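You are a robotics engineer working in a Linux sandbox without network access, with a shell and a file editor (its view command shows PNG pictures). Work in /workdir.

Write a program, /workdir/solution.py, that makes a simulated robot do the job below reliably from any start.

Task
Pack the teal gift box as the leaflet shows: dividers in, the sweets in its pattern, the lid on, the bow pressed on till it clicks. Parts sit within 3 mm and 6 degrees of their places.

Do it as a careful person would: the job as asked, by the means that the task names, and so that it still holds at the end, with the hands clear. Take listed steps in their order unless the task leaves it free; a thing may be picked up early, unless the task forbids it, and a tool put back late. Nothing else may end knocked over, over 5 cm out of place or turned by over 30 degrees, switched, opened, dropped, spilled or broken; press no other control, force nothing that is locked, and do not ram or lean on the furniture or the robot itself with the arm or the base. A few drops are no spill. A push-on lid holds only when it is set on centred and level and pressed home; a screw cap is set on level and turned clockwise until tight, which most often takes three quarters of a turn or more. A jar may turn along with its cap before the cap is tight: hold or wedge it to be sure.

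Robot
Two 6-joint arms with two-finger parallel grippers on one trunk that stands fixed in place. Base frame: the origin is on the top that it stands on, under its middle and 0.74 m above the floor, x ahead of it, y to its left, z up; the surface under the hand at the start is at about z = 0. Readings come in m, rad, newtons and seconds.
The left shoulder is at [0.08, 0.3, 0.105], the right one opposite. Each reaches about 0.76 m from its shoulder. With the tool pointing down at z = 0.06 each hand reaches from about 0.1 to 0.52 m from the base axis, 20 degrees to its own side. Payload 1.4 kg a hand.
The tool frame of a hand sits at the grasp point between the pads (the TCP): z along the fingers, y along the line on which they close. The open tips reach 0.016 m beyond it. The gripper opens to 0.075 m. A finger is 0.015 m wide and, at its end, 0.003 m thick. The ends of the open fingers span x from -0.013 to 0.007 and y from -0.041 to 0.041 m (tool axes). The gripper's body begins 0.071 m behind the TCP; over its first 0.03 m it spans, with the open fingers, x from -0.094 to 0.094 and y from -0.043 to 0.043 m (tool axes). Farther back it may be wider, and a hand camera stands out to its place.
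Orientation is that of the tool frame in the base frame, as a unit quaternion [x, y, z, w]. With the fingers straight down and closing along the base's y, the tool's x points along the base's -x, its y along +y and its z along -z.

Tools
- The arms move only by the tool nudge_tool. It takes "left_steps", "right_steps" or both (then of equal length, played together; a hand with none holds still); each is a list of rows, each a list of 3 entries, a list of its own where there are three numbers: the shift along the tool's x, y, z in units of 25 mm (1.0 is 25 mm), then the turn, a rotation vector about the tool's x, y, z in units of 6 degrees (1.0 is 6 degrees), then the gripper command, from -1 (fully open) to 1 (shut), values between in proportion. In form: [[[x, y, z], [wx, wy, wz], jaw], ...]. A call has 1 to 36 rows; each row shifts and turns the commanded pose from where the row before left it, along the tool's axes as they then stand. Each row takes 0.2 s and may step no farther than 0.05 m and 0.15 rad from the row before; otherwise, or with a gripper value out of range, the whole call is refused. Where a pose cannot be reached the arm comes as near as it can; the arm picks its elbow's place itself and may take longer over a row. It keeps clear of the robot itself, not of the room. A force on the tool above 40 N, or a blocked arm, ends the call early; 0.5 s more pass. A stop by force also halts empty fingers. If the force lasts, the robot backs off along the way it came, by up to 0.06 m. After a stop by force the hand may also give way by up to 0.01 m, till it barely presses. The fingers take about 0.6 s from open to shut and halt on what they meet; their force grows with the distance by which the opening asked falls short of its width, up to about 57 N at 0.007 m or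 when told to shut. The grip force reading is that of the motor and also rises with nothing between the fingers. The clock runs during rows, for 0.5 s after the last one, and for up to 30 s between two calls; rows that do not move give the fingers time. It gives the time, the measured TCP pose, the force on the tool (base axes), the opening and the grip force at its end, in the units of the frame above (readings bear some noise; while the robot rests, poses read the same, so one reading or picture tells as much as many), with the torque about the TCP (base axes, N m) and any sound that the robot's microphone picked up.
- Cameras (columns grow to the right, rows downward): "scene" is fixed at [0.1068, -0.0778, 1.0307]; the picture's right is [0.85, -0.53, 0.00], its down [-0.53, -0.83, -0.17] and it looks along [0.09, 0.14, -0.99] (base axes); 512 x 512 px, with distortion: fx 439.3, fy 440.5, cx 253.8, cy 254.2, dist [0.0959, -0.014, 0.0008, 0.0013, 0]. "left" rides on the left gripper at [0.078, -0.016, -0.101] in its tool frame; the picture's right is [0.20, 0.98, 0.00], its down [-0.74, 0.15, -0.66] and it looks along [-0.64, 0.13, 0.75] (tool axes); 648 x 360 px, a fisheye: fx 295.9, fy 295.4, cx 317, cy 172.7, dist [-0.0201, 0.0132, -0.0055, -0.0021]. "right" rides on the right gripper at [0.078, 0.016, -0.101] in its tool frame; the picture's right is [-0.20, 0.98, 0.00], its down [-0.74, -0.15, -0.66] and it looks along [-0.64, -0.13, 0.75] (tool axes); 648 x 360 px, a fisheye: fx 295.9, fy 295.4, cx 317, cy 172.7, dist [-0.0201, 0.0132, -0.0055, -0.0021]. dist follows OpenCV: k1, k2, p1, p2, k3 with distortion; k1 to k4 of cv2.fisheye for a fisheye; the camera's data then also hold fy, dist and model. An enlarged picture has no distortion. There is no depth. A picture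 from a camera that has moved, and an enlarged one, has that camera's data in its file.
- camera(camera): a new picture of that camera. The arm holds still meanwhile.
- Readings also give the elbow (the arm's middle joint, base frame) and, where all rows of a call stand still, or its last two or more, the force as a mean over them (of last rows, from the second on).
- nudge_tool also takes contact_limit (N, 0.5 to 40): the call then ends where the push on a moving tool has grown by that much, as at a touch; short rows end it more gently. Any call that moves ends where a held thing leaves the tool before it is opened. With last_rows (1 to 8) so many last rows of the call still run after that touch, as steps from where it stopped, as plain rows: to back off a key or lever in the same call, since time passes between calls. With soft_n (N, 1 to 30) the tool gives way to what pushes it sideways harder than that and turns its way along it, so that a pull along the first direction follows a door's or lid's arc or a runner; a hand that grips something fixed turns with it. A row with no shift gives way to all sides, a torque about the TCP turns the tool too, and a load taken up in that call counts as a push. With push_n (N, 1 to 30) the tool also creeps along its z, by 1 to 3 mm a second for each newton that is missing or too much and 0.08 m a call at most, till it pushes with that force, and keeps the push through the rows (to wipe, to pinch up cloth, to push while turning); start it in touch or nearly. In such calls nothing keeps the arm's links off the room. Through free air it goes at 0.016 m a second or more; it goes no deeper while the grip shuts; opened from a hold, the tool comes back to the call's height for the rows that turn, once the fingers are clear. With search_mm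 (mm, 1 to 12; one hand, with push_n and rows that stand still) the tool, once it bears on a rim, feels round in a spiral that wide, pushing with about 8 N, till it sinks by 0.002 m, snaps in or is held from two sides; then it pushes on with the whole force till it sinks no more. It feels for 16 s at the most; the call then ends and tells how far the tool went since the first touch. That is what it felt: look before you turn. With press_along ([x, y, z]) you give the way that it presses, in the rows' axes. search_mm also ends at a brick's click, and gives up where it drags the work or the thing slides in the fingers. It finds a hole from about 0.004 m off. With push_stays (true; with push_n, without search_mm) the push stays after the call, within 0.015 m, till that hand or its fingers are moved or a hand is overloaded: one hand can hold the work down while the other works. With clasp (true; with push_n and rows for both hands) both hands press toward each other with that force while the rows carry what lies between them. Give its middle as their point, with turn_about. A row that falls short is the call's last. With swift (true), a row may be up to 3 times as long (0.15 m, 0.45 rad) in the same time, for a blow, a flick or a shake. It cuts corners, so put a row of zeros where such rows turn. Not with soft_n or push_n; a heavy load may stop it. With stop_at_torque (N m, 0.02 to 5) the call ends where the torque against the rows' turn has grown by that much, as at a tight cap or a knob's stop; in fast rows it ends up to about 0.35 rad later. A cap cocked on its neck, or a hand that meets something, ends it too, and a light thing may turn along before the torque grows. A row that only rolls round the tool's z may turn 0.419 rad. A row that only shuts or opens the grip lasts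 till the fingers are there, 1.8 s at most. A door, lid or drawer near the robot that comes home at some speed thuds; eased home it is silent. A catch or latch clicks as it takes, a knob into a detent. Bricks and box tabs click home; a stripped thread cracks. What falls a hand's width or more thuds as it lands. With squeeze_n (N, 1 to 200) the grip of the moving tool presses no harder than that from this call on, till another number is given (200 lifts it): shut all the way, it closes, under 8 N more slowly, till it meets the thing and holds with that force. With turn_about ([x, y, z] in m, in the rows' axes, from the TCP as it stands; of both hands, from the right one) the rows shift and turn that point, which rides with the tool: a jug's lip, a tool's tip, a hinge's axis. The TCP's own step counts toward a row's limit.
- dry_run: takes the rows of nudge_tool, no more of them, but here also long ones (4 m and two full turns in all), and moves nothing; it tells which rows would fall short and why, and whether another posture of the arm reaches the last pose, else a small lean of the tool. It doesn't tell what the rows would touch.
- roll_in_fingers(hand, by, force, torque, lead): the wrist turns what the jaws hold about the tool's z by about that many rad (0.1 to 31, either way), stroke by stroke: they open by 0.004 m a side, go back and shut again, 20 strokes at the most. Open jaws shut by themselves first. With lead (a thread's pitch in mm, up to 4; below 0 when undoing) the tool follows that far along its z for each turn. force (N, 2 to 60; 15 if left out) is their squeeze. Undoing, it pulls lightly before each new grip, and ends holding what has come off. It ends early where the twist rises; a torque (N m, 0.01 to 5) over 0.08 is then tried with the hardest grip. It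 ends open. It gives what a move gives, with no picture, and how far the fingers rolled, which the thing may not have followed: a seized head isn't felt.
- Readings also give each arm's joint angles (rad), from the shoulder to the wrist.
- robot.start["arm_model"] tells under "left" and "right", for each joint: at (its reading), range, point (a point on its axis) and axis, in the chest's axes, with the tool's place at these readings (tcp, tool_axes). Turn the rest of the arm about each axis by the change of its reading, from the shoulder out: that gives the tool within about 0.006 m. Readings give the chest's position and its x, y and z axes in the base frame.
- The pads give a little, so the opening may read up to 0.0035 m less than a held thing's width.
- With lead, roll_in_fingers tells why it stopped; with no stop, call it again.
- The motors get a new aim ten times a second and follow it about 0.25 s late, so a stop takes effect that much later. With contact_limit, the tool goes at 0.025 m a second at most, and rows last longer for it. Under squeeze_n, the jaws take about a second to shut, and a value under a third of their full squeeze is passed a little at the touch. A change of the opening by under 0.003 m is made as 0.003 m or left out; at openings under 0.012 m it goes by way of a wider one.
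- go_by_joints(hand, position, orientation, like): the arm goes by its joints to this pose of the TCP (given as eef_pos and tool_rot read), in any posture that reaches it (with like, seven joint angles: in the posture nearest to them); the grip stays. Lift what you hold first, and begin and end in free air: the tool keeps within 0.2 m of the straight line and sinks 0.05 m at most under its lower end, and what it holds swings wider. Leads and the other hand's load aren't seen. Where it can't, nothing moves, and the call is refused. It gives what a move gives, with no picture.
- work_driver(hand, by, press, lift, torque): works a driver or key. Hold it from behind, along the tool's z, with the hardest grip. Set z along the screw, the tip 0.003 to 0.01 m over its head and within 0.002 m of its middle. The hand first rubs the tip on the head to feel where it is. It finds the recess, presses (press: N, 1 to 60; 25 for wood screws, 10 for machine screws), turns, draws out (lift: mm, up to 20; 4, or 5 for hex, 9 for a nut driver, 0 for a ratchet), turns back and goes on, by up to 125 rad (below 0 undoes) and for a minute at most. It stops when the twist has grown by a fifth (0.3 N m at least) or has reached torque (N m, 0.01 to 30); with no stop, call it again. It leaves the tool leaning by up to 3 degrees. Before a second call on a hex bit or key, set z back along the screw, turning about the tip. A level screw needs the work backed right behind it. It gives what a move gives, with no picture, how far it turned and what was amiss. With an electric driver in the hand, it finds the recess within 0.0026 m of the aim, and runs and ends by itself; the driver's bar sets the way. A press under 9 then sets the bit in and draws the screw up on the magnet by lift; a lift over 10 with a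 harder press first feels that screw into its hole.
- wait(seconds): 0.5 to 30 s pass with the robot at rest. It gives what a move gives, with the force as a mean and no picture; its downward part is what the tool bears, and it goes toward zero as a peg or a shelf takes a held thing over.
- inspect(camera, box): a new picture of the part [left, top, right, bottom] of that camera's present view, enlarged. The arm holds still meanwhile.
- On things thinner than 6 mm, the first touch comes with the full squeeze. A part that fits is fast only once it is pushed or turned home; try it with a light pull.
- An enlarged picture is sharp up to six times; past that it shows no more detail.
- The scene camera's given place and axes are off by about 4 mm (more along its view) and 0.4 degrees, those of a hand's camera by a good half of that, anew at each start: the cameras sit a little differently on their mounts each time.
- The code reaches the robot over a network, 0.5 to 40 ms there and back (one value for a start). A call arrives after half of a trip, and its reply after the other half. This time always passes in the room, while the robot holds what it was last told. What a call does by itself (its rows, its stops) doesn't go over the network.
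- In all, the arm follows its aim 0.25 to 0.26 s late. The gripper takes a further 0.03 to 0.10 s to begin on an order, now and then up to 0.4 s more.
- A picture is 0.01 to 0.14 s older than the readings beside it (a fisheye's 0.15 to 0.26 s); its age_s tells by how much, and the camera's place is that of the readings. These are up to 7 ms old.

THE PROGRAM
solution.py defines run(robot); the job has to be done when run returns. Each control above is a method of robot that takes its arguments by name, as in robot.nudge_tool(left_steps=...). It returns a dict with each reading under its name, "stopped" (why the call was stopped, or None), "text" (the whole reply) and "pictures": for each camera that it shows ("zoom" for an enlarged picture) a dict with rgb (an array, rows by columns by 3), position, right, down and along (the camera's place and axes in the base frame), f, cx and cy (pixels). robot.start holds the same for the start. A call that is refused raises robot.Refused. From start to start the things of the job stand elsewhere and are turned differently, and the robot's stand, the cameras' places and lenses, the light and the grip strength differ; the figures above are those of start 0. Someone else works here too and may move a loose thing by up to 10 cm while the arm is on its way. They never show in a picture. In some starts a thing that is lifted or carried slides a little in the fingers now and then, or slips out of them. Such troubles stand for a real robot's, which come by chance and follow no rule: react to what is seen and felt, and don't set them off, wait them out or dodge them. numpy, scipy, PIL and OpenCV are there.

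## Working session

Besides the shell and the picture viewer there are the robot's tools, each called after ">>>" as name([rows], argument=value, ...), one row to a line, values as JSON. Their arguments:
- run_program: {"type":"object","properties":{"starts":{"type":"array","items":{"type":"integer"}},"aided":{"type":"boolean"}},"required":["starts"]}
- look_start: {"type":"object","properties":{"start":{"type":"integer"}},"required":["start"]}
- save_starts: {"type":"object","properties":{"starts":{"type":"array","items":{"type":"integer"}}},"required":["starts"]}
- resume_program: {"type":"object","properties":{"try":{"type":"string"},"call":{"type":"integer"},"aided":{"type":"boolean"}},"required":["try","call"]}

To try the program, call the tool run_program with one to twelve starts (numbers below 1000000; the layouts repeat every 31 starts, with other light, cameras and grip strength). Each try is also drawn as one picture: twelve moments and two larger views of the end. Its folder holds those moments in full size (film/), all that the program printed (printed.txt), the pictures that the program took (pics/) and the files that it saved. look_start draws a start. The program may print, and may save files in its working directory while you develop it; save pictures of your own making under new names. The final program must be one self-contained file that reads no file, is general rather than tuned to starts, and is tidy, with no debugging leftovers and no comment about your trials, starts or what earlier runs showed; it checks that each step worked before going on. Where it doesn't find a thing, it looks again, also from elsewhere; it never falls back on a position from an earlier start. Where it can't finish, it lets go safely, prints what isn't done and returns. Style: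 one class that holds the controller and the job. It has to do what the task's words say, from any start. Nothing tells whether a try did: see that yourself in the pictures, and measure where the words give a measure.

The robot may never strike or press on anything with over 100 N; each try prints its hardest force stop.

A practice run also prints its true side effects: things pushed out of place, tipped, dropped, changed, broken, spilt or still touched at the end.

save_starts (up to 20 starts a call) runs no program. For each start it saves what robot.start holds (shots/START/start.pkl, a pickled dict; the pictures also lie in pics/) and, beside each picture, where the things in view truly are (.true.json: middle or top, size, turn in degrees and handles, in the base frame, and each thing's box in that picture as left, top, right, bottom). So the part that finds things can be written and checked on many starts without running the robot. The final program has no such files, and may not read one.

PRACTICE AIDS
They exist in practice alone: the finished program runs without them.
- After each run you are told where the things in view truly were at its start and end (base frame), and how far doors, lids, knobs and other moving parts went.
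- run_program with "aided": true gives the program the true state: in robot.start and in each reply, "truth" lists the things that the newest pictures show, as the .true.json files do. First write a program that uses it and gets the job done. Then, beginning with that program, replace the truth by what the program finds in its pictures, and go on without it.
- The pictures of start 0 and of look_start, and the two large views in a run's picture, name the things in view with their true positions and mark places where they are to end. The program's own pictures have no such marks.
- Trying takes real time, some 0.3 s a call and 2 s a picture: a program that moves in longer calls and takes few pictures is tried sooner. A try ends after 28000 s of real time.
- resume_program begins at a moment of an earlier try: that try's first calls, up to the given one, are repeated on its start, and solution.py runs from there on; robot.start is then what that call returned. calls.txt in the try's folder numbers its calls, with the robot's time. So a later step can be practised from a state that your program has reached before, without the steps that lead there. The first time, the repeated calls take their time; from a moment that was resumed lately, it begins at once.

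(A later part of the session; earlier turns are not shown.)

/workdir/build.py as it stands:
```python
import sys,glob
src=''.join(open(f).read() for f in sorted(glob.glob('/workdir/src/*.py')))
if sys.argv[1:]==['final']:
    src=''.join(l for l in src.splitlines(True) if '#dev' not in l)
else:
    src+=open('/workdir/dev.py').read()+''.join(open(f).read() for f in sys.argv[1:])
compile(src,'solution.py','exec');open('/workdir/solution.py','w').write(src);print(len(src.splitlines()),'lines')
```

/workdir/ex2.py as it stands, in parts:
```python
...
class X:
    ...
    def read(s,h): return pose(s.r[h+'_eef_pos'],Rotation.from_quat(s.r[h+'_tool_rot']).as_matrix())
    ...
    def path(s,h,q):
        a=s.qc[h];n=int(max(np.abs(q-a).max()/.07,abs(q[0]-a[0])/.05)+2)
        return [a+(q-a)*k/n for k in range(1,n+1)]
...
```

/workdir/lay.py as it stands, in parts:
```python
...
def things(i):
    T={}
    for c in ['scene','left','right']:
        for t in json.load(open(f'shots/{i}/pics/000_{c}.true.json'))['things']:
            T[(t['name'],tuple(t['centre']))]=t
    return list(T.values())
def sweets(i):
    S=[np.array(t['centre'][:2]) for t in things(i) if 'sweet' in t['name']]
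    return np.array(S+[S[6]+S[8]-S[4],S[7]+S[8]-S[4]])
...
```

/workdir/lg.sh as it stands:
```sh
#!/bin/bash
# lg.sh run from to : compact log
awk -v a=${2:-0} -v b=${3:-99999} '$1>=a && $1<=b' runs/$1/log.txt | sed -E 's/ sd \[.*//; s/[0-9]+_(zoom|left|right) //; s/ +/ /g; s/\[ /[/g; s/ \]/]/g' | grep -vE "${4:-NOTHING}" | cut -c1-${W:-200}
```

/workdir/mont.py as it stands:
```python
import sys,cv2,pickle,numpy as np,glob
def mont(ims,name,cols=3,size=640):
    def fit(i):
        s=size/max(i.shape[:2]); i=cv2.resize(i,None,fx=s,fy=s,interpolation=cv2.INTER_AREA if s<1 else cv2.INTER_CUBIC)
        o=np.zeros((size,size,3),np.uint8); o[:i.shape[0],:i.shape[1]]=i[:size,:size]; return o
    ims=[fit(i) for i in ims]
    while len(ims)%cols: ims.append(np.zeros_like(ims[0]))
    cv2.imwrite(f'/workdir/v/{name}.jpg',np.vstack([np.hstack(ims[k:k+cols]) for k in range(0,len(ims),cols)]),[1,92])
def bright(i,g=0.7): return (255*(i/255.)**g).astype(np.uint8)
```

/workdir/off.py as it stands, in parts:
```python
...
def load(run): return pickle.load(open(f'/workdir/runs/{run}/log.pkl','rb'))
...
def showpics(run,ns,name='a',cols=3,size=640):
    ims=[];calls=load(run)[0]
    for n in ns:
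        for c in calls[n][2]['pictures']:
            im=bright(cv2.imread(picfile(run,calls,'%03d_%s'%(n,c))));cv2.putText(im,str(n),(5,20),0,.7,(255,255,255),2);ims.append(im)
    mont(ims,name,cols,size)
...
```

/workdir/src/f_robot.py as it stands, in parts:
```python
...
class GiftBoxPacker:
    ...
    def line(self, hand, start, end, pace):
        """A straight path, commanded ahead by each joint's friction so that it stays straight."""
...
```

```bash
cd /workdir; cat src/a_geom.py src/b_fit.py | head -470
```

```text
"""Packs the gift box: dividers, sweets, lid and bow, guided by the hand cameras."""
import itertools
from types import SimpleNamespace

import cv2
import numpy as np
from scipy import ndimage, optimize
from scipy.spatial import ConvexHull
from scipy.spatial.transform import Rotation

MM = 0.001
DEG = np.pi / 180
UP = np.array([0.0, 0.0, 1.0])


# ---------------------------------------------------------------- poses

def pose(position=(0, 0, 0), turn=(0, 0, 0)):
    """A 4x4 pose from a position and a rotation vector or matrix."""
    T = np.eye(4)
    turn = np.array(turn, float)
    T[:3, :3] = turn if turn.ndim == 2 else cv2.Rodrigues(turn)[0]
    T[:3, 3] = position
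    return T


def inv(T):
    return pose(-T[:3, :3].T @ T[:3, 3], T[:3, :3].T)


def apply(T, points):
    return np.asarray(points) @ T[:3, :3].T + T[:3, 3]


def rotvec(R):
    return Rotation.from_matrix(R[:3, :3]).as_rotvec()


def gap(A, B):
    """Shift and turn that lead from pose B to pose A, in their common frame."""
    return np.r_[A[:3, 3] - B[:3, 3], rotvec(A[:3, :3] @ B[:3, :3].T)]


def moved(T, step):
    """The pose T shifted and turned about its own origin, along the outer frame's axes."""
    step = np.r_[step, np.zeros(6 - len(step))]
    return pose(T[:3, 3] + step[:3], pose(turn=step[3:])[:3, :3] @ T[:3, :3])


def raised(T, height):
    return moved(T, UP * height)


def flat(x, y, yaw=0.0, z=0.0):
    return pose((x, y, z), UP * yaw)


def yaw_of(T):
    return np.arctan2(T[1, 0], T[0, 0])


def tilt_of(T):
    return np.arccos(np.clip(T[2, 2], -1, 1))


def heading_of(T):
    """The yaw toward which the z axis of a pose leans."""
    return np.arctan2(T[1, 2], T[0, 2])


def turned_about(T, point, turn):
    return pose(point, turn) @ pose(-point) @ T


def wrap(angle, period=2 * np.pi):
    return (angle + period / 2) % period - period / 2


def norm(v):
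    return np.linalg.norm(v, axis=-1)


def unit(v):
    return v / np.maximum(norm(v), 1e-12)[..., None]


# ---------------------------------------------------------------- cameras

def given_pose(picture):
    axes = np.column_stack([picture["right"], picture["down"], picture["along"]])
    return pose(picture["position"], Rotation.from_matrix(axes).as_matrix())


def lens_radius(picture, angle):
    """Distance from the picture's centre, in focal lengths, of a ray at this angle to the axis."""
    if picture.get("model") == "fisheye":
        k, a = picture["dist"], angle ** 2
        return angle * (1 + a * (k[0] + a * (k[1] + a * (k[2] + a * k[3]))))
    return np.tan(angle)


def radial_warp(picture, xy):
    if picture.get("model") != "radial":
        return xy
    k1, k2, p1, p2, k3 = picture["dist"]
    x, y = xy[..., 0], xy[..., 1]
    r = np.minimum(x * x + y * y, 1.5)
    gain = 1 + r * (k1 + r * (k2 + r * k3))
    return np.stack([x * gain + 2 * p1 * x * y + p2 * (r + 2 * x * x),
                     y * gain + 2 * p2 * x * y + p1 * (r + 2 * y * y)], -1)


def project(picture, points):
    """Pixels of points given in the camera's frame."""
    points = np.asarray(points, float)
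    angle = np.minimum(np.arctan2(norm(points[..., :2]), points[..., 2]), 1.4)
    xy = radial_warp(picture, unit(points[..., :2]) * lens_radius(picture, angle)[..., None])
    return xy * (picture["f"], picture.get("fy", picture["f"])) + (picture["cx"], picture["cy"])


def rays(picture, pixels):
    """Unit rays, in the camera's frame, through these pixels."""
    seen = np.asarray(pixels, float) - (picture["cx"], picture["cy"])
    seen = xy = seen / (picture["f"], picture.get("fy", picture["f"]))
    for _ in range(6 if picture.get("model") == "radial" else 0):
        xy = xy + seen - radial_warp(picture, xy)
    radius = norm(xy)
    angle = np.arctan(radius)
    for _ in range(5 if picture.get("model") == "fisheye" else 0):
        angle = np.minimum(angle + radius - lens_radius(picture, angle), 1.4)
    return np.concatenate([unit(xy) * np.sin(angle)[..., None], np.cos(angle)[..., None]], -1)


def in_view(picture, pixels, margin=0):
    height, width = picture["rgb"].shape[:2]
    u, v = pixels[..., 0], pixels[..., 1]
    inside = (u >= margin) & (v >= margin) & (u <= width - 1 - margin) & (v <= height - 1 - margin)
    if picture.get("model") == "fisheye":
        inside &= np.hypot(u - picture["cx"], v - picture["cy"]) < 0.48 * width - margin
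    return inside


def on_plane(picture, camera, pixels, height):
    """Where the rays through these pixels meet a level plane."""
    way = rays(picture, pixels) @ camera[:3, :3].T
    return camera[:3, 3] + way * ((height - camera[2, 3]) / np.minimum(way[..., 2], -1e-3))[..., None]


def sample(image, pixels):
    flat_pixels = np.asarray(pixels, np.float32).reshape(-1, 2)
    count = len(flat_pixels)
    grid = np.zeros((count // 1000 + 1, 1000, 2), np.float32)
    grid.reshape(-1, 2)[:count] = flat_pixels
    values = cv2.remap(image, grid, None, cv2.INTER_LINEAR, borderMode=cv2.BORDER_REPLICATE)
    return values.reshape((-1,) + image.shape[2:])[:count].reshape(pixels.shape[:-1] + image.shape[2:])


# ---------------------------------------------------------------- solids

def solid(corners):
    """The convex hull of these corners: its planes, its edges and the two planes at each edge."""
    corners = np.array(corners, float)
    hull = ConvexHull(corners)
    edges, sides = [], []
    for face, neighbours in enumerate(hull.neighbors):
        for k, other in enumerate(neighbours):
            if other > face and hull.equations[face, :3] @ hull.equations[other, :3] < 0.99999:
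                edges.append(corners[np.delete(hull.simplices[face], k)])
                sides.append(hull.equations[[face, other]])
    planes = hull.equations[np.unique(hull.equations.round(6), axis=0, return_index=True)[1]]
    return {"corners": corners[hull.vertices], "planes": planes,
            "edges": np.array(edges), "sides": np.array(sides)}


def placed(T, solids):
    back = inv(T)
    return [{"corners": apply(T, s["corners"]), "planes": s["planes"] @ back,
             "edges": apply(T, s["edges"]), "sides": s["sides"] @ back} for s in solids]


def corners_of(solids):
    return np.concatenate([s["corners"] for s in solids])


def lowest(T, solids):
    return apply(T, corners_of(solids))[:, 2].min()


def veils(solids):
    """Solids in a camera's frame, drawn toward it so that they hide all that overlaps them."""
    return [solid(0.1 * s["corners"]) for s in solids]


def first_hit(solids, origin, ways):
    """How far each ray goes till it meets one of the solids (infinite where it meets none)."""
    best = np.full(len(ways), np.inf)
    for s in solids:
        slope = ways @ s["planes"][:, :3].T
        reach = -(s["planes"] @ np.r_[origin, 1]) / np.where(np.abs(slope) < 1e-12, 1e-12, slope)
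        enter = np.where(slope < 0, reach, -np.inf).max(1)
        leave = np.where(slope < 0, np.inf, reach).min(1)
        best = np.where((enter < leave) & (enter > 0), np.minimum(best, enter), best)
    return best


def shadow(picture, blockers):
    """A mask of the pixels that these solids, given in the camera's frame, hide or come close to."""
    height, width = picture["rgb"].shape[:2]
    pixels = np.stack(np.meshgrid(np.arange(2, width, 4), np.arange(2, height, 4)), -1)
    hidden = np.isfinite(first_hit(blockers, np.zeros(3), rays(picture, pixels).reshape(-1, 3)))
    hidden = ndimage.binary_dilation(hidden.reshape(pixels.shape[:2]))
    return cv2.resize(hidden.astype(np.uint8), (width, height), interpolation=cv2.INTER_NEAREST)


def outline(picture, T, solids, blockers=(), spacing=4.0, clear=3.0):
    """Visible outline of solids at pose T in the camera's frame; blockers are in that frame too.

    Returns points in the solids' frame and the outward normals in the picture.
    """
    eye = inv(T)[:3, 3]
    edges = []
    for s in solids:
        facing = s["sides"] @ np.r_[eye, 1] > 0
        edges.append(s["edges"][facing[:, 0] != facing[:, 1]])
    edges = np.concatenate(edges)
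    length = norm(np.diff(project(picture, apply(T, edges)), axis=1)[:, 0])
    counts = np.clip(np.round(length / spacing), 1, 400).astype(int)
    index = np.repeat(np.arange(len(edges)), counts)
    share = (np.arange(len(index)) - np.repeat(np.cumsum(counts) - counts, counts) + 0.5) / counts[index]
    way = edges[index, 1] - edges[index, 0]
    points = edges[index, 0] + way * share[:, None]
    pixels = project(picture, apply(T, points))
    keep = in_view(picture, pixels, 4)
    points, pixels, way = points[keep], pixels[keep], way[keep]
    normals = unit(project(picture, apply(T, points + 1e-4 * unit(way))) - pixels)[:, ::-1] * (1, -1)

    def covered(offset):
        return np.isfinite(first_hit(solids, eye, rays(picture, pixels + offset * normals) @ T[:3, :3]))

    ahead, behind = covered(0.15), covered(-0.15)
    normals[ahead] *= -1
    keep = (ahead != behind) & ~covered(clear)
    depth = norm(points - eye)
    for offset in (-clear, 0, clear):
        keep &= first_hit(blockers, np.zeros(3), rays(picture, pixels + offset * normals)) > depth
    return points[keep], normals[keep]


# ---------------------------------------------------------------- fitting outlines

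def tint(picture, name):
    """A map that is above zero where the picture has this colour."""
    maps = picture.setdefault("maps", {})
    if name not in maps:
        rgb = picture["rgb"].astype(np.float32)
        red, green, blue = np.moveaxis(cv2.GaussianBlur(rgb, (0, 0), 0.7), 2, 0)
        if name == "rgb":
            maps[name] = rgb
        elif name == "teal":
            maps[name] = (0.6 * green + 0.4 * blue - red) / (green + red + 12) - 0.13
        elif name == "veiled teal":
            teal = tint(picture, "teal")
            maps[name] = 2 * (teal - np.median(teal[(teal < -0.05) & (green >= np.median(green))]) - 0.06)
        elif name == "gold":
            maps[name] = np.minimum((green - blue) / (green + blue + 20) - 0.27,
                                    (green - 0.62 * red) / (red + 12))
        elif name == "red":
            maps[name] = (red - np.maximum(green, blue)) / (red + green + 12) - 0.36
        elif name == "trim":
            maps[name] = 0.5 * np.log((red + 10) * (green + 10) / (blue + 10) ** 2)
        elif name == "dark":
            maps[name] = -np.log(red + green + 10)
        elif name == "rough":
            shade = np.log(red + green + blue + 60)
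            grain = np.abs(shade - cv2.GaussianBlur(shade, (0, 0), 1.5))
            maps[name] = 0.25 * np.log(cv2.GaussianBlur(grain, (0, 0), 1.5) + 0.006)
    return maps[name]


def find_edges(picture, colour, pixels, normals, reach):
    """Per point, the offset along its normal at which the colour ends (nan where it does not)."""
    if colour in ("rough", "trim"):
        return (find_borders if colour == "rough" else find_lines)(picture, pixels, normals, reach)
    steps = np.arange(-reach - 2, reach + 2.1, 0.5)
    spots = pixels[:, None] + normals[:, None] * steps[:, None]
    along = normals[:, ::-1] * (1, -1)
    profile = sample(tint(picture, colour), spots)
    drop = profile[:, :-7] - profile[:, 7:]
    middle = steps[3:-4] + 0.25
    if colour == "dark":
        ends = (drop > 0.2) & (drop >= 0.6 * drop.max(1, keepdims=True))
    else:
        ends = (drop > 0.08) & (profile[:, :-7] > -0.07) & (profile[:, 7:] < -0.04)
    ends &= drop >= ndimage.maximum_filter1d(np.where(ends, drop, 0), 5, axis=1)
    offset = middle[np.where(ends, np.abs(middle), 1e6).argmin(1)]
    window = np.arange(-2.5, 2.6, 0.5)
    for _ in range(2):
        spots = pixels[:, None] + normals[:, None] * (offset[:, None] + window)[..., None]
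        rgb = sum(sample(tint(picture, "rgb"), spots + k * along[:, None]) for k in (-1, 0, 1))
        inside, outside = rgb[:, :2].mean(1), rgb[:, -2:].mean(1)
        contrast = inside - outside
        if colour != "dark":
            grey = unit(outside + 1)
            contrast = contrast - 0.8 * grey * (contrast * grey).sum(1, keepdims=True)
        share = ((rgb - outside[:, None]) * contrast[:, None]).sum(2)
        share /= np.maximum(((inside - outside) * contrast).sum(1), 1)[:, None]
        offset = offset + np.clip(0.5 * np.clip(share, -0.1, 1.1).sum(1) - 2.75, -1.5, 1.5)
    good = ends.any(1) & in_view(picture, pixels + normals * offset[:, None], 3)
    return np.where(good, offset, np.nan)


def find_borders(picture, pixels, normals, reach):
    """Like find_edges for a thing of any colour: the nearest sharp step with a smooth outside."""
    steps = np.arange(-reach - 1.5, reach + 8.1, 0.5)
    spots = pixels[:, None] + normals[:, None] * steps[:, None]
    along = normals[:, None, ::-1] * (1, -1)
    shade = np.log(sum(sample(tint(picture, "rgb"), spots + k * along) for k in (-1, 0, 1)) + 60)
    slope = norm(shade[:, 4:] - shade[:, :-4])
    peak = slope[:, 1:-13]
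    outside = np.max([slope[:, 7 + k:slope.shape[1] - 7 + k] for k in range(8)], axis=0)
    ends = (peak > 0.07) & (peak >= slope[:, :-14]) & (peak > slope[:, 2:-12]) & (outside < 0.4 * peak)
    bend = np.minimum(slope[:, :-14] - 2 * peak + slope[:, 2:-12], -1e-6)
    middle = steps[3:-15] + np.where(ends, 0.25 * (slope[:, :-14] - slope[:, 2:-12]) / bend, 0)
    best = np.where(ends, np.abs(middle), 1e6).argmin(1)
    return np.where(ends.any(1), middle[np.arange(len(best)), best], np.nan)


def find_lines(picture, pixels, normals, reach):
    """Like find_edges for the middle of the nearest thin line that is yellower than both its sides."""
    steps = np.arange(-reach - 4.5, reach + 4.6, 0.5)
    spots = pixels[:, None] + normals[:, None] * steps[:, None]
    along = normals[:, None, ::-1] * (1, -1)
    profile = np.mean([sample(tint(picture, "trim"), spots + k * along) for k in range(-4, 5, 2)], axis=0)
    profile = ndimage.gaussian_filter1d(profile, 1.2, axis=1)
    peak, before, after = profile[:, 9:-9], profile[:, 8:-10], profile[:, 10:-8]
    sides = np.maximum(*(np.minimum(profile[:, k:k - 18], profile[:, k + 2:k - 16]) for k in (1, 15)))
    lines = (peak - sides > 0.012) & (peak >= before) & (peak > after)
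    middle = steps[9:-9] + np.where(lines, 0.25 * (before - after) / np.minimum(before - 2 * peak + after, -1e-9), 0)
    best = np.where(lines, np.abs(middle), 1e6).argmin(1)
    return np.where(lines.any(1), middle[np.arange(len(best)), best], np.nan)


def spread(shift, turn):
    """Covariance of a pose from its deviations in mm and degrees (one or three of each)."""
    return np.diag(np.r_[np.ones(3) * shift * MM, np.ones(3) * turn * DEG] ** 2)


def step_of(T):
    return np.r_[T[:3, 3], rotvec(T)]


def stepped(T, step):
    return T @ pose(step[:3], step[3:])


def pixel_slopes(picture, T, points, normals):
    """How far each point moves along its normal for each small step of the pose T."""
    base = project(picture, apply(T, points))
    moves = [project(picture, apply(stepped(T, 1e-5 * e), points)) - base for e in np.eye(6)]
    return np.stack([(m * normals).sum(1) for m in moves], 1) / 1e-5


def fit_outline(pictures, solids, colour, guess, covariance, blockers=()):
    """Pose of solids in the frame of a camera, from the edges of their colour in its pictures."""
    start = search_outline(pictures[0], solids, colour, guess, covariance, blockers)[1]
    fit = refine_outline(pictures, solids, colour, guess, covariance, blockers, start)
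    if fit.share < 0.8:
        other = refine_outline(pictures, solids, colour, guess, covariance, blockers, guess)
        return other if other.share > fit.share + 0.05 else fit
    return fit


def refine_outline(pictures, solids, colour, guess, covariance, blockers, T):
    """Draws the pose T to the nearest edges. Distances are in pixels of the first picture, the widest."""
    slender = np.ptp(corners_of(solids)[:, 1]) < 5 * MM
    prior = np.linalg.inv(covariance)
    information, share, count = np.zeros((6, 6)), 0.0, 0
    grain = 2.5 if colour == "rough" else 1.0
    for reach in grain * np.array([8, 5, 3, 2]):
        if slender and reach == 3:
            T = search_lengthwise(pictures[0], solids, colour, T, (inv(T) @ guess)[0, 3], covariance[0, 0] ** 0.5, blockers)
        found, expected = [], 0
        for picture in pictures:
            zoom = picture["f"] / pictures[0]["f"]
            points, normals = outline(picture, T, solids, blockers, 4.0 * zoom ** 0.5)
            if len(points) < 3:
                continue
            pixels = project(picture, apply(T, points))
            offset = find_edges(picture, colour, pixels, normals, reach * zoom)
            good = np.isfinite(offset)
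            expected += len(points)
            aims = pixels[good] + normals[good] * offset[good, None]
            found.append((picture, points[good], normals[good], aims, zoom ** 0.5))
        if sum(len(f[1]) for f in found) < 6:
            return SimpleNamespace(pose=guess, share=0.0, count=0, information=np.zeros((6, 6)))
        for scale in np.array([0.6, 0.4, 0.25, 0.2]) * reach:
            slopes = np.concatenate([pixel_slopes(p, T, x, n) / z for p, x, n, _, z in found])
            miss = np.concatenate([((a - project(p, apply(T, x))) * n).sum(1) / z for p, x, n, a, z in found])
            weight = 1 / (1 + (miss / scale) ** 2) ** 2 / (0.6 + 0.5 * scale) ** 2
            information = slopes.T @ (slopes * weight[:, None])
            pull = slopes.T @ (weight * miss) - prior @ step_of(inv(guess) @ T)
            T = stepped(T, np.linalg.solve(information + prior, pull))
        count = int((np.abs(miss) < grain).sum())
        share = count / expected
    return SimpleNamespace(pose=T, share=share, count=count, information=information)


def search_outline(picture, solids, colour, guess, covariance, blockers=(), tries=3000):
    """The score and pose, among those that the covariance allows, whose outline suits the picture best."""
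    random = np.random.default_rng(1)
    shade, inward = tint(picture, colour), 1.5
    if colour == "trim":
        shade, inward = 4 * shade, 0
    elif colour not in ("dark", "rough"):
        shade = np.clip(shade, -0.1, 0.1) * 2
    root, centre, T, score = np.linalg.cholesky(covariance), np.zeros(6), guess, np.zeros(1)
    for width, blur in ((1.0, 2.0), (0.5, 1.5), (0.25, 1.0), (0.1, 0.7)):
        points, normals = outline(picture, T, solids, blockers, 6.0)
        if len(points) < 6:
            break
        keep = random.permutation(len(points))[:120]
        points, normals = points[keep], normals[keep]
        base = project(picture, apply(T, points))
        slopes = np.stack([project(picture, apply(stepped(T, 1e-5 * e), points)) - base for e in np.eye(6)])
        draws = random.normal(size=(tries, 6)) * width * random.uniform(0.3, 1.3, (tries, 1))
        draws[0] = 0
        pixels = base + np.tensordot(draws @ root.T, slopes / 1e-5, 1)
        soft = cv2.GaussianBlur(shade, (0, 0), blur)
        drop = sample(soft, pixels - inward * blur * normals) - sample(soft, pixels + (1.5 if inward else 4) * blur * normals)
        score = (np.clip(drop, -0.1, 0.3) * in_view(picture, pixels)).mean(1)
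        score -= 0.001 * ((draws + centre) ** 2).sum(1)
        centre = centre + draws[np.argmax(score)]
        T = stepped(guess, root @ centre)
    return score.max(), T


def search_lengthwise(picture, solids, colour, T, expected, deviation, blockers):
    """The pose T of a thin plate, slid along its x to where it covers most of its colour.

    Seen along its length, such a plate shows too little of its ends for the edges to tell that.
    """
    reach = min(3 * deviation + MM, 0.03)
    half, thickness, height = corners_of(solids).max(0)
    grid = np.meshgrid(np.arange(-half - reach, half + reach, 0.7 * MM) + expected,
                       np.array([-0.6, 0.6]) * thickness, np.linspace(0.1, 0.95, 6) * height)
    points = apply(T, np.stack(grid, -1).reshape(-1, 3))
    points = points[in_view(picture, project(picture, points), 2)]
    points = points[first_hit(blockers, np.zeros(3), unit(points)) > norm(points)]
    shade = tint(picture, colour)
    ground = cv2.morphologyEx(cv2.GaussianBlur(shade, (0, 0), 2.5), cv2.MORPH_OPEN, np.ones((71, 71), np.uint8))
    worth = np.clip(sample(shade - np.maximum(ground, -0.17), project(picture, points)) / 0.04 - 2, -1, 1)
    shifts = np.linspace(-reach, reach, 2 * int(reach / (0.7 * MM)) + 1)
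    scores = [worth[np.isfinite(first_hit(solids, inv(T)[:3, 3] - (expected + shift, 0, 0), unit(points) @ T[:3, :3]))].sum()
              for shift in shifts]
    search_lengthwise.last = (shifts, np.array(scores))  #dev
    return T @ pose((expected + shifts[np.argmax(scores - 3 * (shifts / deviation) ** 2)], 0, 0))
```

```bash
cd /workdir; W=170 ./lg.sh 030_start114 0 9999 'fit |creep|settle' | tail -50; cat lay.py
```

```text
131 t319 held held=[39.3 -0. 16.6] [-0.1 -170.3 -0.2] opening=1.9
133 t322 down miss=[-0.2 1. -15.3] F=[-1.3, 8.2, -2.5]
137 t327 surprise value=121.328
137 t327 search name=box looks=0 found=[]
143 t332 search name=box looks=1 found=[[182.0, -6.0]]
147 t340 displaced slot=part share=0.881
156 t350 held held=[37.7 -0.1 19.9] [0. -176.4 -0.1] opening=1.9
161 t356 down miss=[0.3 0.3 -3.9] F=[-1.1, 4.4, -1.8]
166 t366 check miss=[0.1 -0.9 1.7] tilt=0.24 est [0.1 -24.4 6.7] true [0.2 -23.2 14.]
166 t366 search name=long looks=1 found=[]
173 t376 search name=long looks=2 found=[]
188 t419 search name=long looks=3 found=[]
203 t459 search name=long looks=4 found=[]
203 t459 failed fetched=None
203 t459 search name=long looks=0 found=[]
209 t463 search name=long looks=1 found=[]
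215 t471 search name=long looks=2 found=[]
230 t514 search name=long looks=3 found=[]
245 t554 search name=long looks=4 found=[]
245 t554 failed fetched=None
245 t554 search name=long looks=0 found=[]
251 t558 search name=long looks=1 found=[]
257 t567 search name=long looks=2 found=[]
272 t610 search name=long looks=3 found=[]
287 t650 search name=long looks=4 found=[]
287 t650 failed fetched=None
287 t650 search name=long looks=0 found=[]
293 t654 search name=long looks=1 found=[]
299 t662 search name=long looks=2 found=[]
314 t705 search name=long looks=3 found=[]
329 t745 search name=long looks=4 found=[]
329 t745 failed fetched=None
329 t745 search name=long looks=0 found=[]
335 t748 search name=long looks=1 found=[]
341 t757 search name=long looks=2 found=[]
356 t800 search name=long looks=3 found=[]
371 t840 search name=long looks=4 found=[]
371 t840 failed fetched=None
371 t840 search name=long looks=0 found=[]
377 t844 search name=long looks=1 found=[]
383 t852 search name=long looks=2 found=[]
398 t894 search name=long looks=3 found=[]
413 t934 search name=long looks=4 found=[]
413 t934 failed fetched=None
413 t934 search name=long looks=0 found=[]
419 t938 search name=long looks=1 found=[]
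425 t947 search name=long looks=2 found=[]
440 t989 search name=long looks=3 found=[]
455 t1030 search name=long looks=4 found=[]
455 t1030 failed fetched=None
import json,pickle,numpy as np,cv2
def things(i):
    T={}
    for c in ['scene','left','right']:
        for t in json.load(open(f'shots/{i}/pics/000_{c}.true.json'))['things']:
            T[(t['name'],tuple(t['centre']))]=t
    return list(T.values())
def sweets(i):
    S=[np.array(t['centre'][:2]) for t in things(i) if 'sweet' in t['name']]
    return np.array(S+[S[6]+S[8]-S[4],S[7]+S[8]-S[4]])
def cells(i):
    b=things(i)[0]; a=np.radians(b['yaw']); u=np.array([np.cos(a),np.sin(a)]); v=np.array([-u[1],u[0]])
    return np.array([np.array(b['centre'][:2])+0.047*(c-1.5)*u+0.047*(r-1)*v for r in range(3) for c in range(4)])
```

```bash
cd /workdir; W=170 ./lg.sh 030_start114 0 140 'fit |creep|settle' ; cat > t48.py <<'E'
exec(open('off.py').read())
run='030_start114'
calls,notes,_=load(run)
for n in (0,60,len(calls)-1,143,173):
    tr=calls[n][2].get('truth',[])
    print(n,[(t['name'][:12],(np.array(t['centre'])*1e3).round().tolist(),t['yaw'],t.get('tilt')) for t in tr if 'sweet' not in t['name']])
showpics(run,range(168,174),'a',3,500)
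E
python t48.py
```

```text
0 t0 search name=box looks=0 found=[]
7 t10 search name=box looks=1 found=[[178.0, 27.0]]
19 t41 surprise value=123.341
25 t67 displaced slot=box share=0.057
32 t87 search name=box looks=0 found=[]
39 t99 search name=box looks=1 found=[[176.0, -0.0]]
40 t99 calibrated sighted=1 shift=[53.9 -62. -4.4 0.3 0.3 -34.]
40 t99 search name=box looks=0 found=[]
45 t99 search name=box looks=1 found=[[176.0, -0.0]]
71 t176 search name=box looks=0 found=[]
78 t188 search name=box looks=1 found=[[182.0, -15.0]]
79 t188 calibrated sighted=6 shift=[3. 2.4 -1. 0. 0. 0.2]
79 t188 search name=long looks=1 found=[]
85 t197 search name=long looks=2 found=[]
100 t239 search name=long looks=3 found=[[208.0, 218.0]]
115 t280 search name=long looks=4 found=[[208.0, 218.0]]
115 t280 search name=long looks=4 found=[[208.0, 218.0]]
115 t280 plan kind=long hand=left cost=0.554 grasp=[35.2 0. 23.1] [0. 170. 0.] source=[208.2 218.1 8.] [0. 0. -79.8] index=0
123 t304 down miss=[-0.5 0.1 0.] part=[214. 214.2 7.9] [0. 0.3 -79.4] F=[0.1, 0.4, -0.1]
124 t306 grip opening=1.9 F=55.9 held=[0.2 0. -0.1] [0. -0.1 0.]
131 t319 held held=[39.3 -0. 16.6] [-0.1 -170.3 -0.2] opening=1.9
133 t322 down miss=[-0.2 1. -15.3] F=[-1.3, 8.2, -2.5]
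137 t327 surprise value=121.328
137 t327 search name=box looks=0 found=[]
0 [('teal gift bo', [162.0, -65.0, 13.0], 98.0, 0), ('long divider', [179.0, 202.0, 17.0], -80.0, 0), ('long divider', [213.0, 208.0, 17.0], -80.0, 0), ('short divide', [248.0, 214.0, 17.0], -80.0, 0), ('short divide', [282.0, 221.0, 17.0], -80.0, 0), ('short divide', [317.0, 227.0, 17.0], -80.0, 0)]
60 [('teal gift bo', [162.0, -65.0, 13.0], 98.0, 0), ('long divider', [179.0, 202.0, 17.0], -80.0, 0), ('long divider', [213.0, 208.0, 17.0], -80.0, 0), ('short divide', [248.0, 214.0, 17.0], -80.0, 0), ('short divide', [282.0, 221.0, 17.0], -80.0, 0), ('short divide', [317.0, 227.0, 17.0], -80.0, 0)]
456 [('teal gift bo', [160.0, -55.0, 13.0], 97.0, 0), ('long divider', [179.0, 202.0, 17.0], -80.0, 0), ('long divider', [137.0, -58.0, 14.0], -83.0, 0), ('short divide', [247.0, 214.0, 17.0], -80.0, 0), ('short divide', [282.0, 221.0, 17.0], -80.0, 0), ('short divide', [316.0, 227.0, 17.0], -80.0, 0)]
143 [('teal gift bo', [160.0, -57.0, 13.0], 97.0, 0), ('long divider', [179.0, 202.0, 17.0], -80.0, 0), ('long divider', [214.0, 208.0, 65.0], -80.0, 6), ('short divide', [247.0, 214.0, 17.0], -80.0, 0), ('short divide', [282.0, 221.0, 17.0], -80.0, 0), ('short divide', [316.0, 227.0, 17.0], -80.0, 0)]
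173 [('teal gift bo', [160.0, -55.0, 13.0], 97.0, 0), ('long divider', [179.0, 202.0, 17.0], -80.0, 0), ('long divider', [137.0, -58.0, 14.0], -83.0, 0), ('short divide', [247.0, 214.0, 17.0], -80.0, 0), ('short divide', [282.0, 221.0, 17.0], -80.0, 0), ('short divide', [316.0, 227.0, 17.0], -80.0, 0)]
```

View /workdir/v/a.jpg

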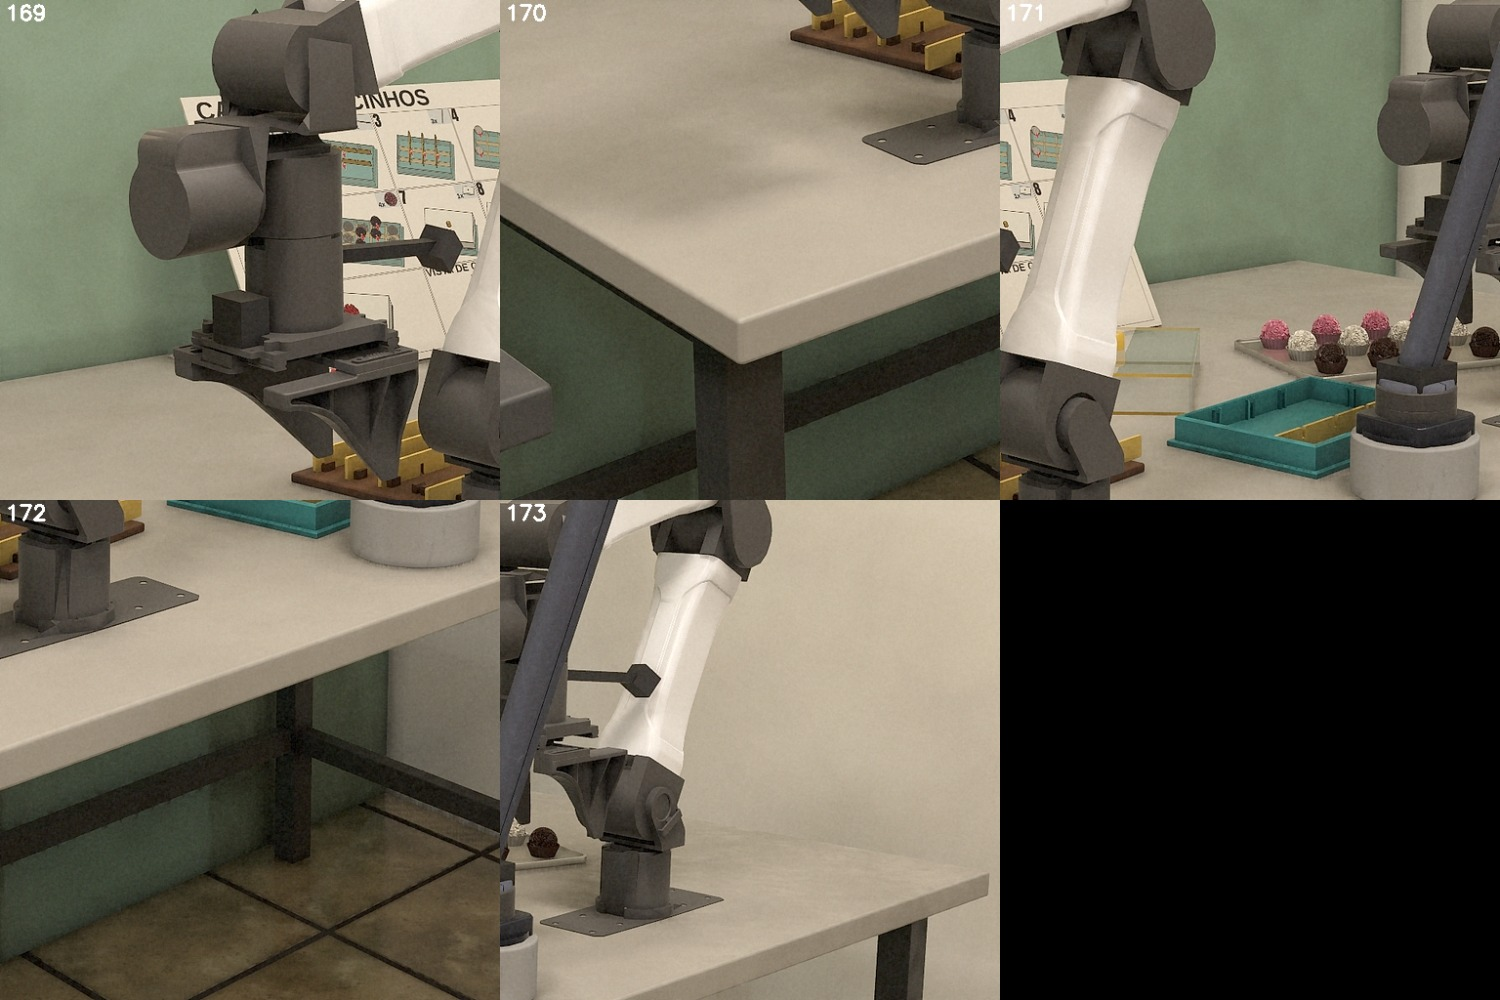

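```bash
cd /workdir; python build.py >/dev/null; cat > t48.py <<'E'
exec(open('off.py').read())
run='030_start114'
calls,notes,_=load(run)
print(calls[0][2]['pictures']['scene']['position'])
ns=[n for n in range(174,204) if calls[n][2]['pictures']]
showpics(run,ns,'a',4,420)
for i in range(31):
    p=pickle.load(open(f'shots/{i}/start.pkl','rb'))['pictures']['scene'];print(i,np.round(p['position'],2),end='; ')
print()
import os
for r in sorted(os.listdir('runs')):
    if r[:3] in('020','023','024','030') and os.path.exists(f'runs/{r}/log.pkl'):
        print(r,np.round(load(r)[0][0][2]['pictures']['scene']['position'],2),end='; ')
E
python t48.py
```

```text
[-0.9  1.1  0.4]
0 [ 0.1 -0.1  1. ]; 1 [0.1 0.2 1. ]; 2 [-0.1  0.1  1. ]; 3 [-0.3  0.9  1.5]; 4 [-0.1  0.   1.4]; 5 [0.1 0.1 1.1]; 6 [0.1 0.2 1. ]; 7 [ 0.1 -0.1  1. ]; 8 [0.1 0.1 1. ]; 9 [-0.2  0.3  1.3]; 10 [ 0.  -0.1  1.1]; 11 [-0.1  0.7  1.1]; 12 [-0.   0.1  1.4]; 13 [0.  0.2 1. ]; 14 [-0.1 -0.1  1.4]; 15 [0.1 0.4 1. ]; 16 [-0.   0.2  1. ]; 17 [-0.1 -0.   1. ]; 18 [-0.   0.   1.5]; 19 [-0.1  0.4  1.4]; 20 [ 0.1 -0.1  1. ]; 21 [0.1 0.2 1. ]; 22 [-0.1 -0.8  0.6]; 23 [0.  0.1 1.1]; 24 [-0.1  0.4  1.4]; 25 [0.1 0.4 1. ]; 26 [0.1 0.1 1.1]; 27 [ 0.1 -0.   1.1]; 28 [0.1 0.2 1. ]; 29 [0.1 0.1 1.1]; 30 [-0.1  0.3  1.4]; 
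020_start31 [ 0.  -0.1  1. ]; 020_start35 [0.  0.5 1.4]; 020_start38 [ 0. -0.  1.]; 020_start41 [ 0.1 -0.1  1.1]; 020_start46 [ 0.1 -0.1  1. ]; 020_start53 [-0.1  0.8  0.9]; 020_start55 [0.1 0.  1.1]; 020_start61 [0.1 0.2 1.1]; 023_start62 [-0.1 -0.1  1. ]; 023_start63 [0.1 0.  1.1]; 023_start64 [0.1 0.  1.1]; 023_start66 [-0.1 -0.   1.4]; 023_start72 [ 0.1 -0.1  1.1]; 023_start74 [0.1 0.1 1.1]; 023_start76 [0.1 0.2 1.1]; 023_start80 [-0.1 -0.2  1.4]; 024_start101 [-0.2  0.6  1.2]; 024_start102 [0.  0.  1.1]; 024_start104 [0.  0.2 1. ]; 024_start62 [-0.1 -0.1  1. ]; 024_start63 [0.1 0.  1.1]; 024_start64 [0.1 0.  1.1]; 024_start74 [0.1 0.1 1.1]; 024_start76 [0.1 0.2 1.1]; 024_start80 [-0.1 -0.2  1.4]; 024_start96 [-0.1  0.1  1.1]; 024_start98 [0.1 0.1 1.1]; 024_start99 [-0.1  0.7  1.1]; 030_start106 [0.1 0.2 1. ]; 030_start109 [-0.   0.2  1. ]; 030_start110 [ 0.1 -0.   1.1]; 030_start112 [ 0.  -0.   1.1]; 030_start113 [ 0.1 -0.1  1. ]; 030_start114 [-0.9  1.1  0.4]; 
```

View /workdir/v/a.jpg

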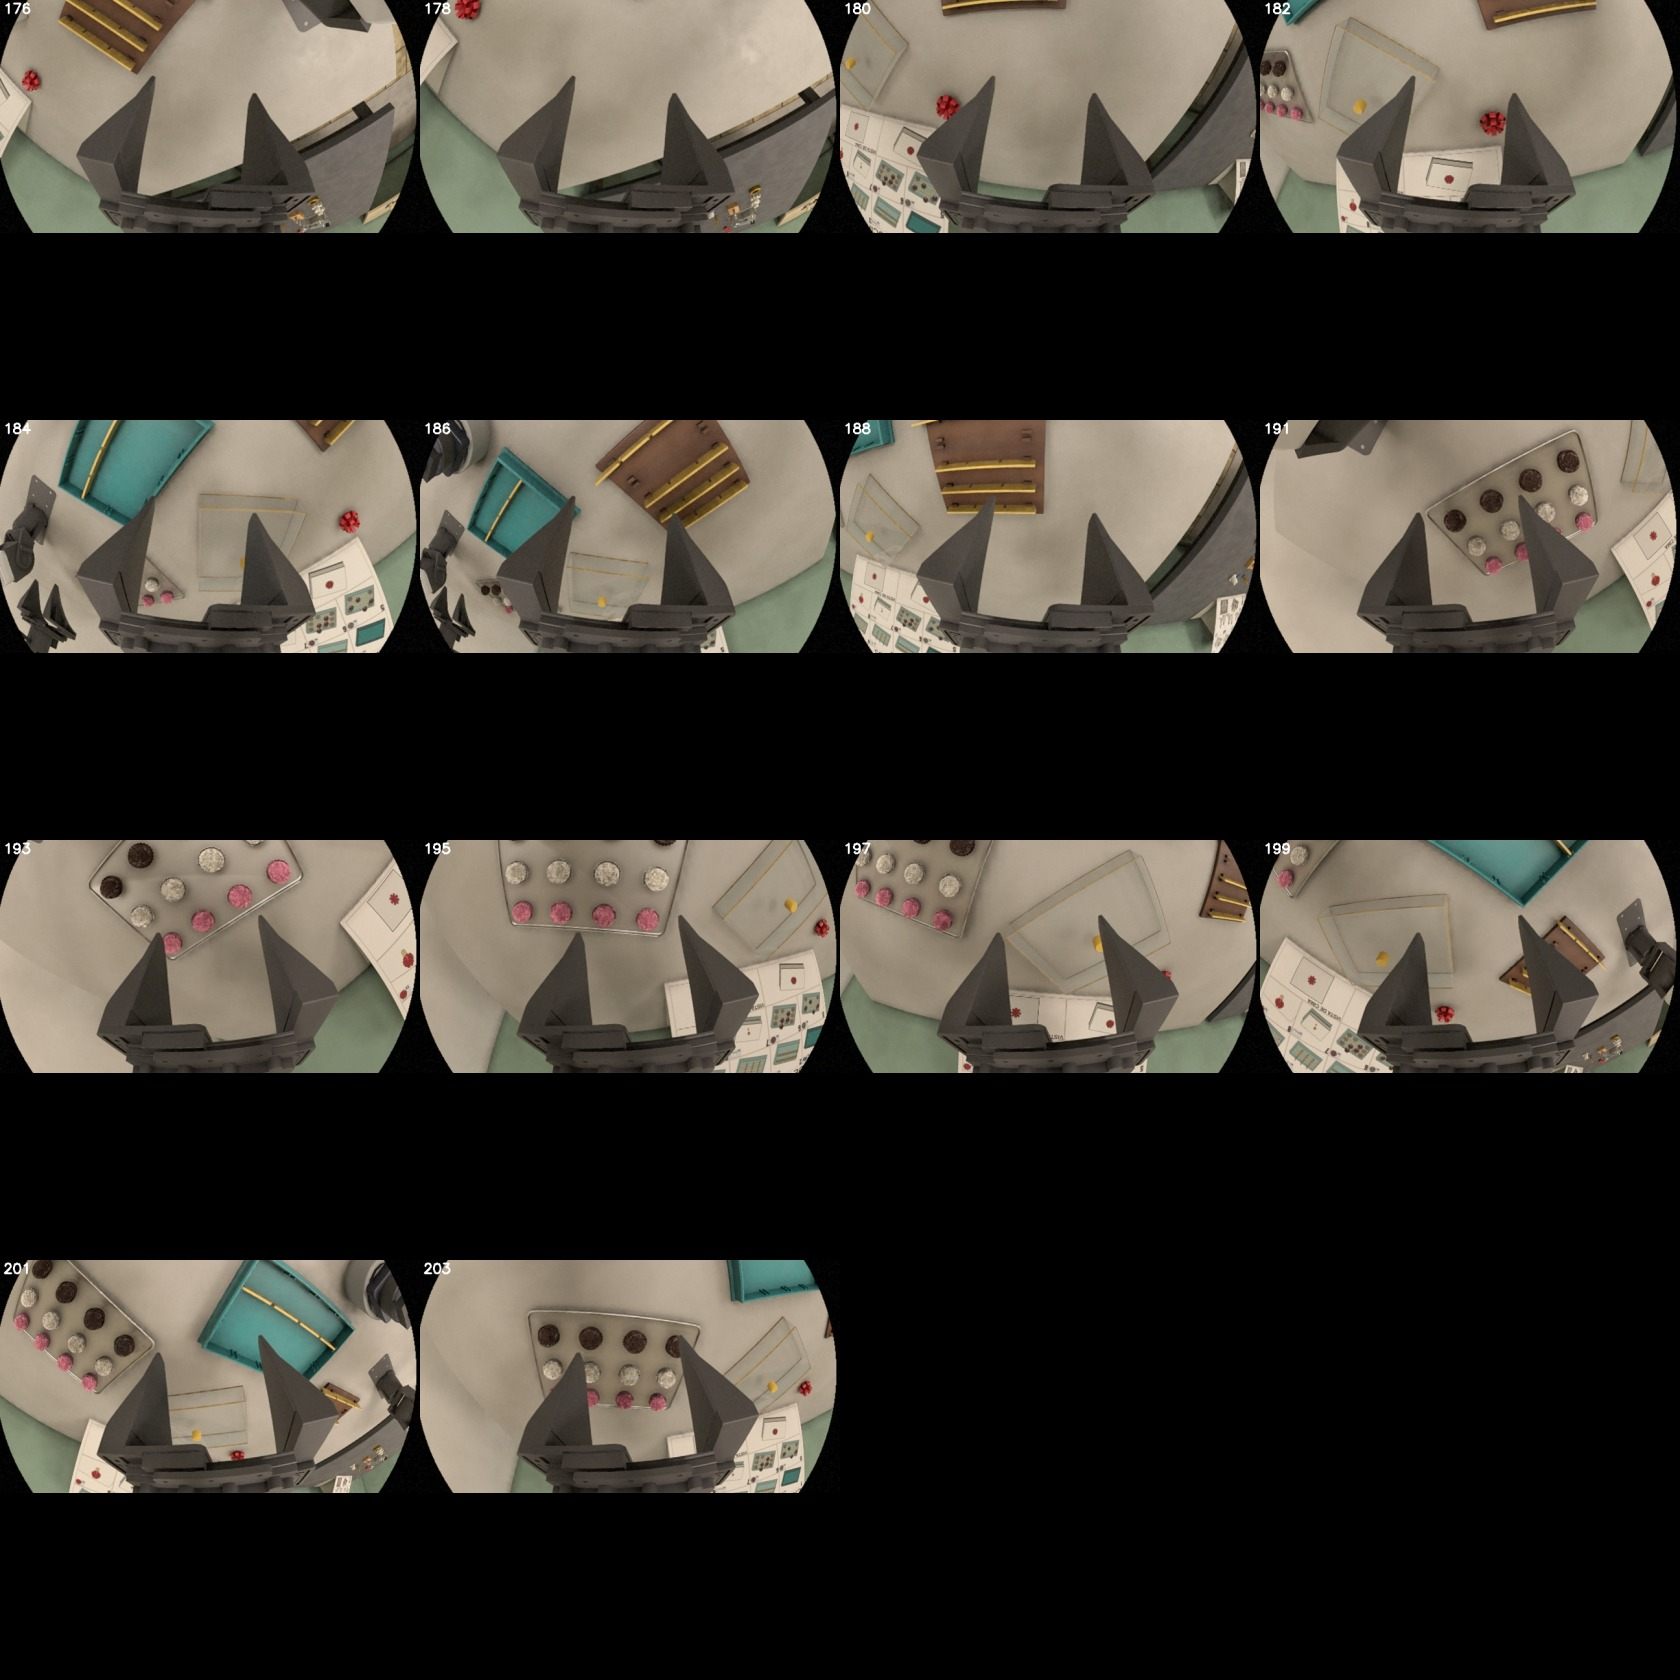

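```bash
cd /workdir
cat > t49.py <<'E'
from lay import *
im=np.full((760,1500,3),255,np.uint8)
def px(p): return (int(750-p[1]*1000),int(720-p[0]*1000))
for y in np.arange(-.7,.71,.1): cv2.line(im,px((0,y)),px((.7,y)),(230,230,230));cv2.putText(im,'%.1f'%y,px((-.03,y)),0,.4,(0,0,0))
for x in np.arange(0,.71,.1): cv2.line(im,px((x,-.75)),px((x,.75)),(230,230,230))
for i in range(31):
    for t in things(i):
        c=np.array(t['centre'][:2]);a=np.radians(t['yaw']);u=np.array([np.cos(a),np.sin(a)]);v=np.array([-u[1],u[0]])
        if 'divider' in t['name']:
            h=.092 if 'long' in t['name'] else .068;cv2.line(im,px(c-h*u),px(c+h*u),(0,170,220))
            if 'long' in t['name']: cv2.putText(im,str(i),px(c),0,.35,(0,0,0))
        if 'box' in t['name']: cv2.polylines(im,[np.array([px(c+a*.1*u+b*.078*v) for a,b in((1,1),(1,-1),(-1,-1),(-1,1))])],True,(160,160,0))
    for s in sweets(i): cv2.circle(im,px(s),3,(150,0,200),-1)
for s in (1,-1): cv2.circle(im,px((.06,.3*s)),40,(0,0,0),2)
cv2.imwrite('v/a.jpg',im)
E
python t49.py
```

```text
(no output)
```

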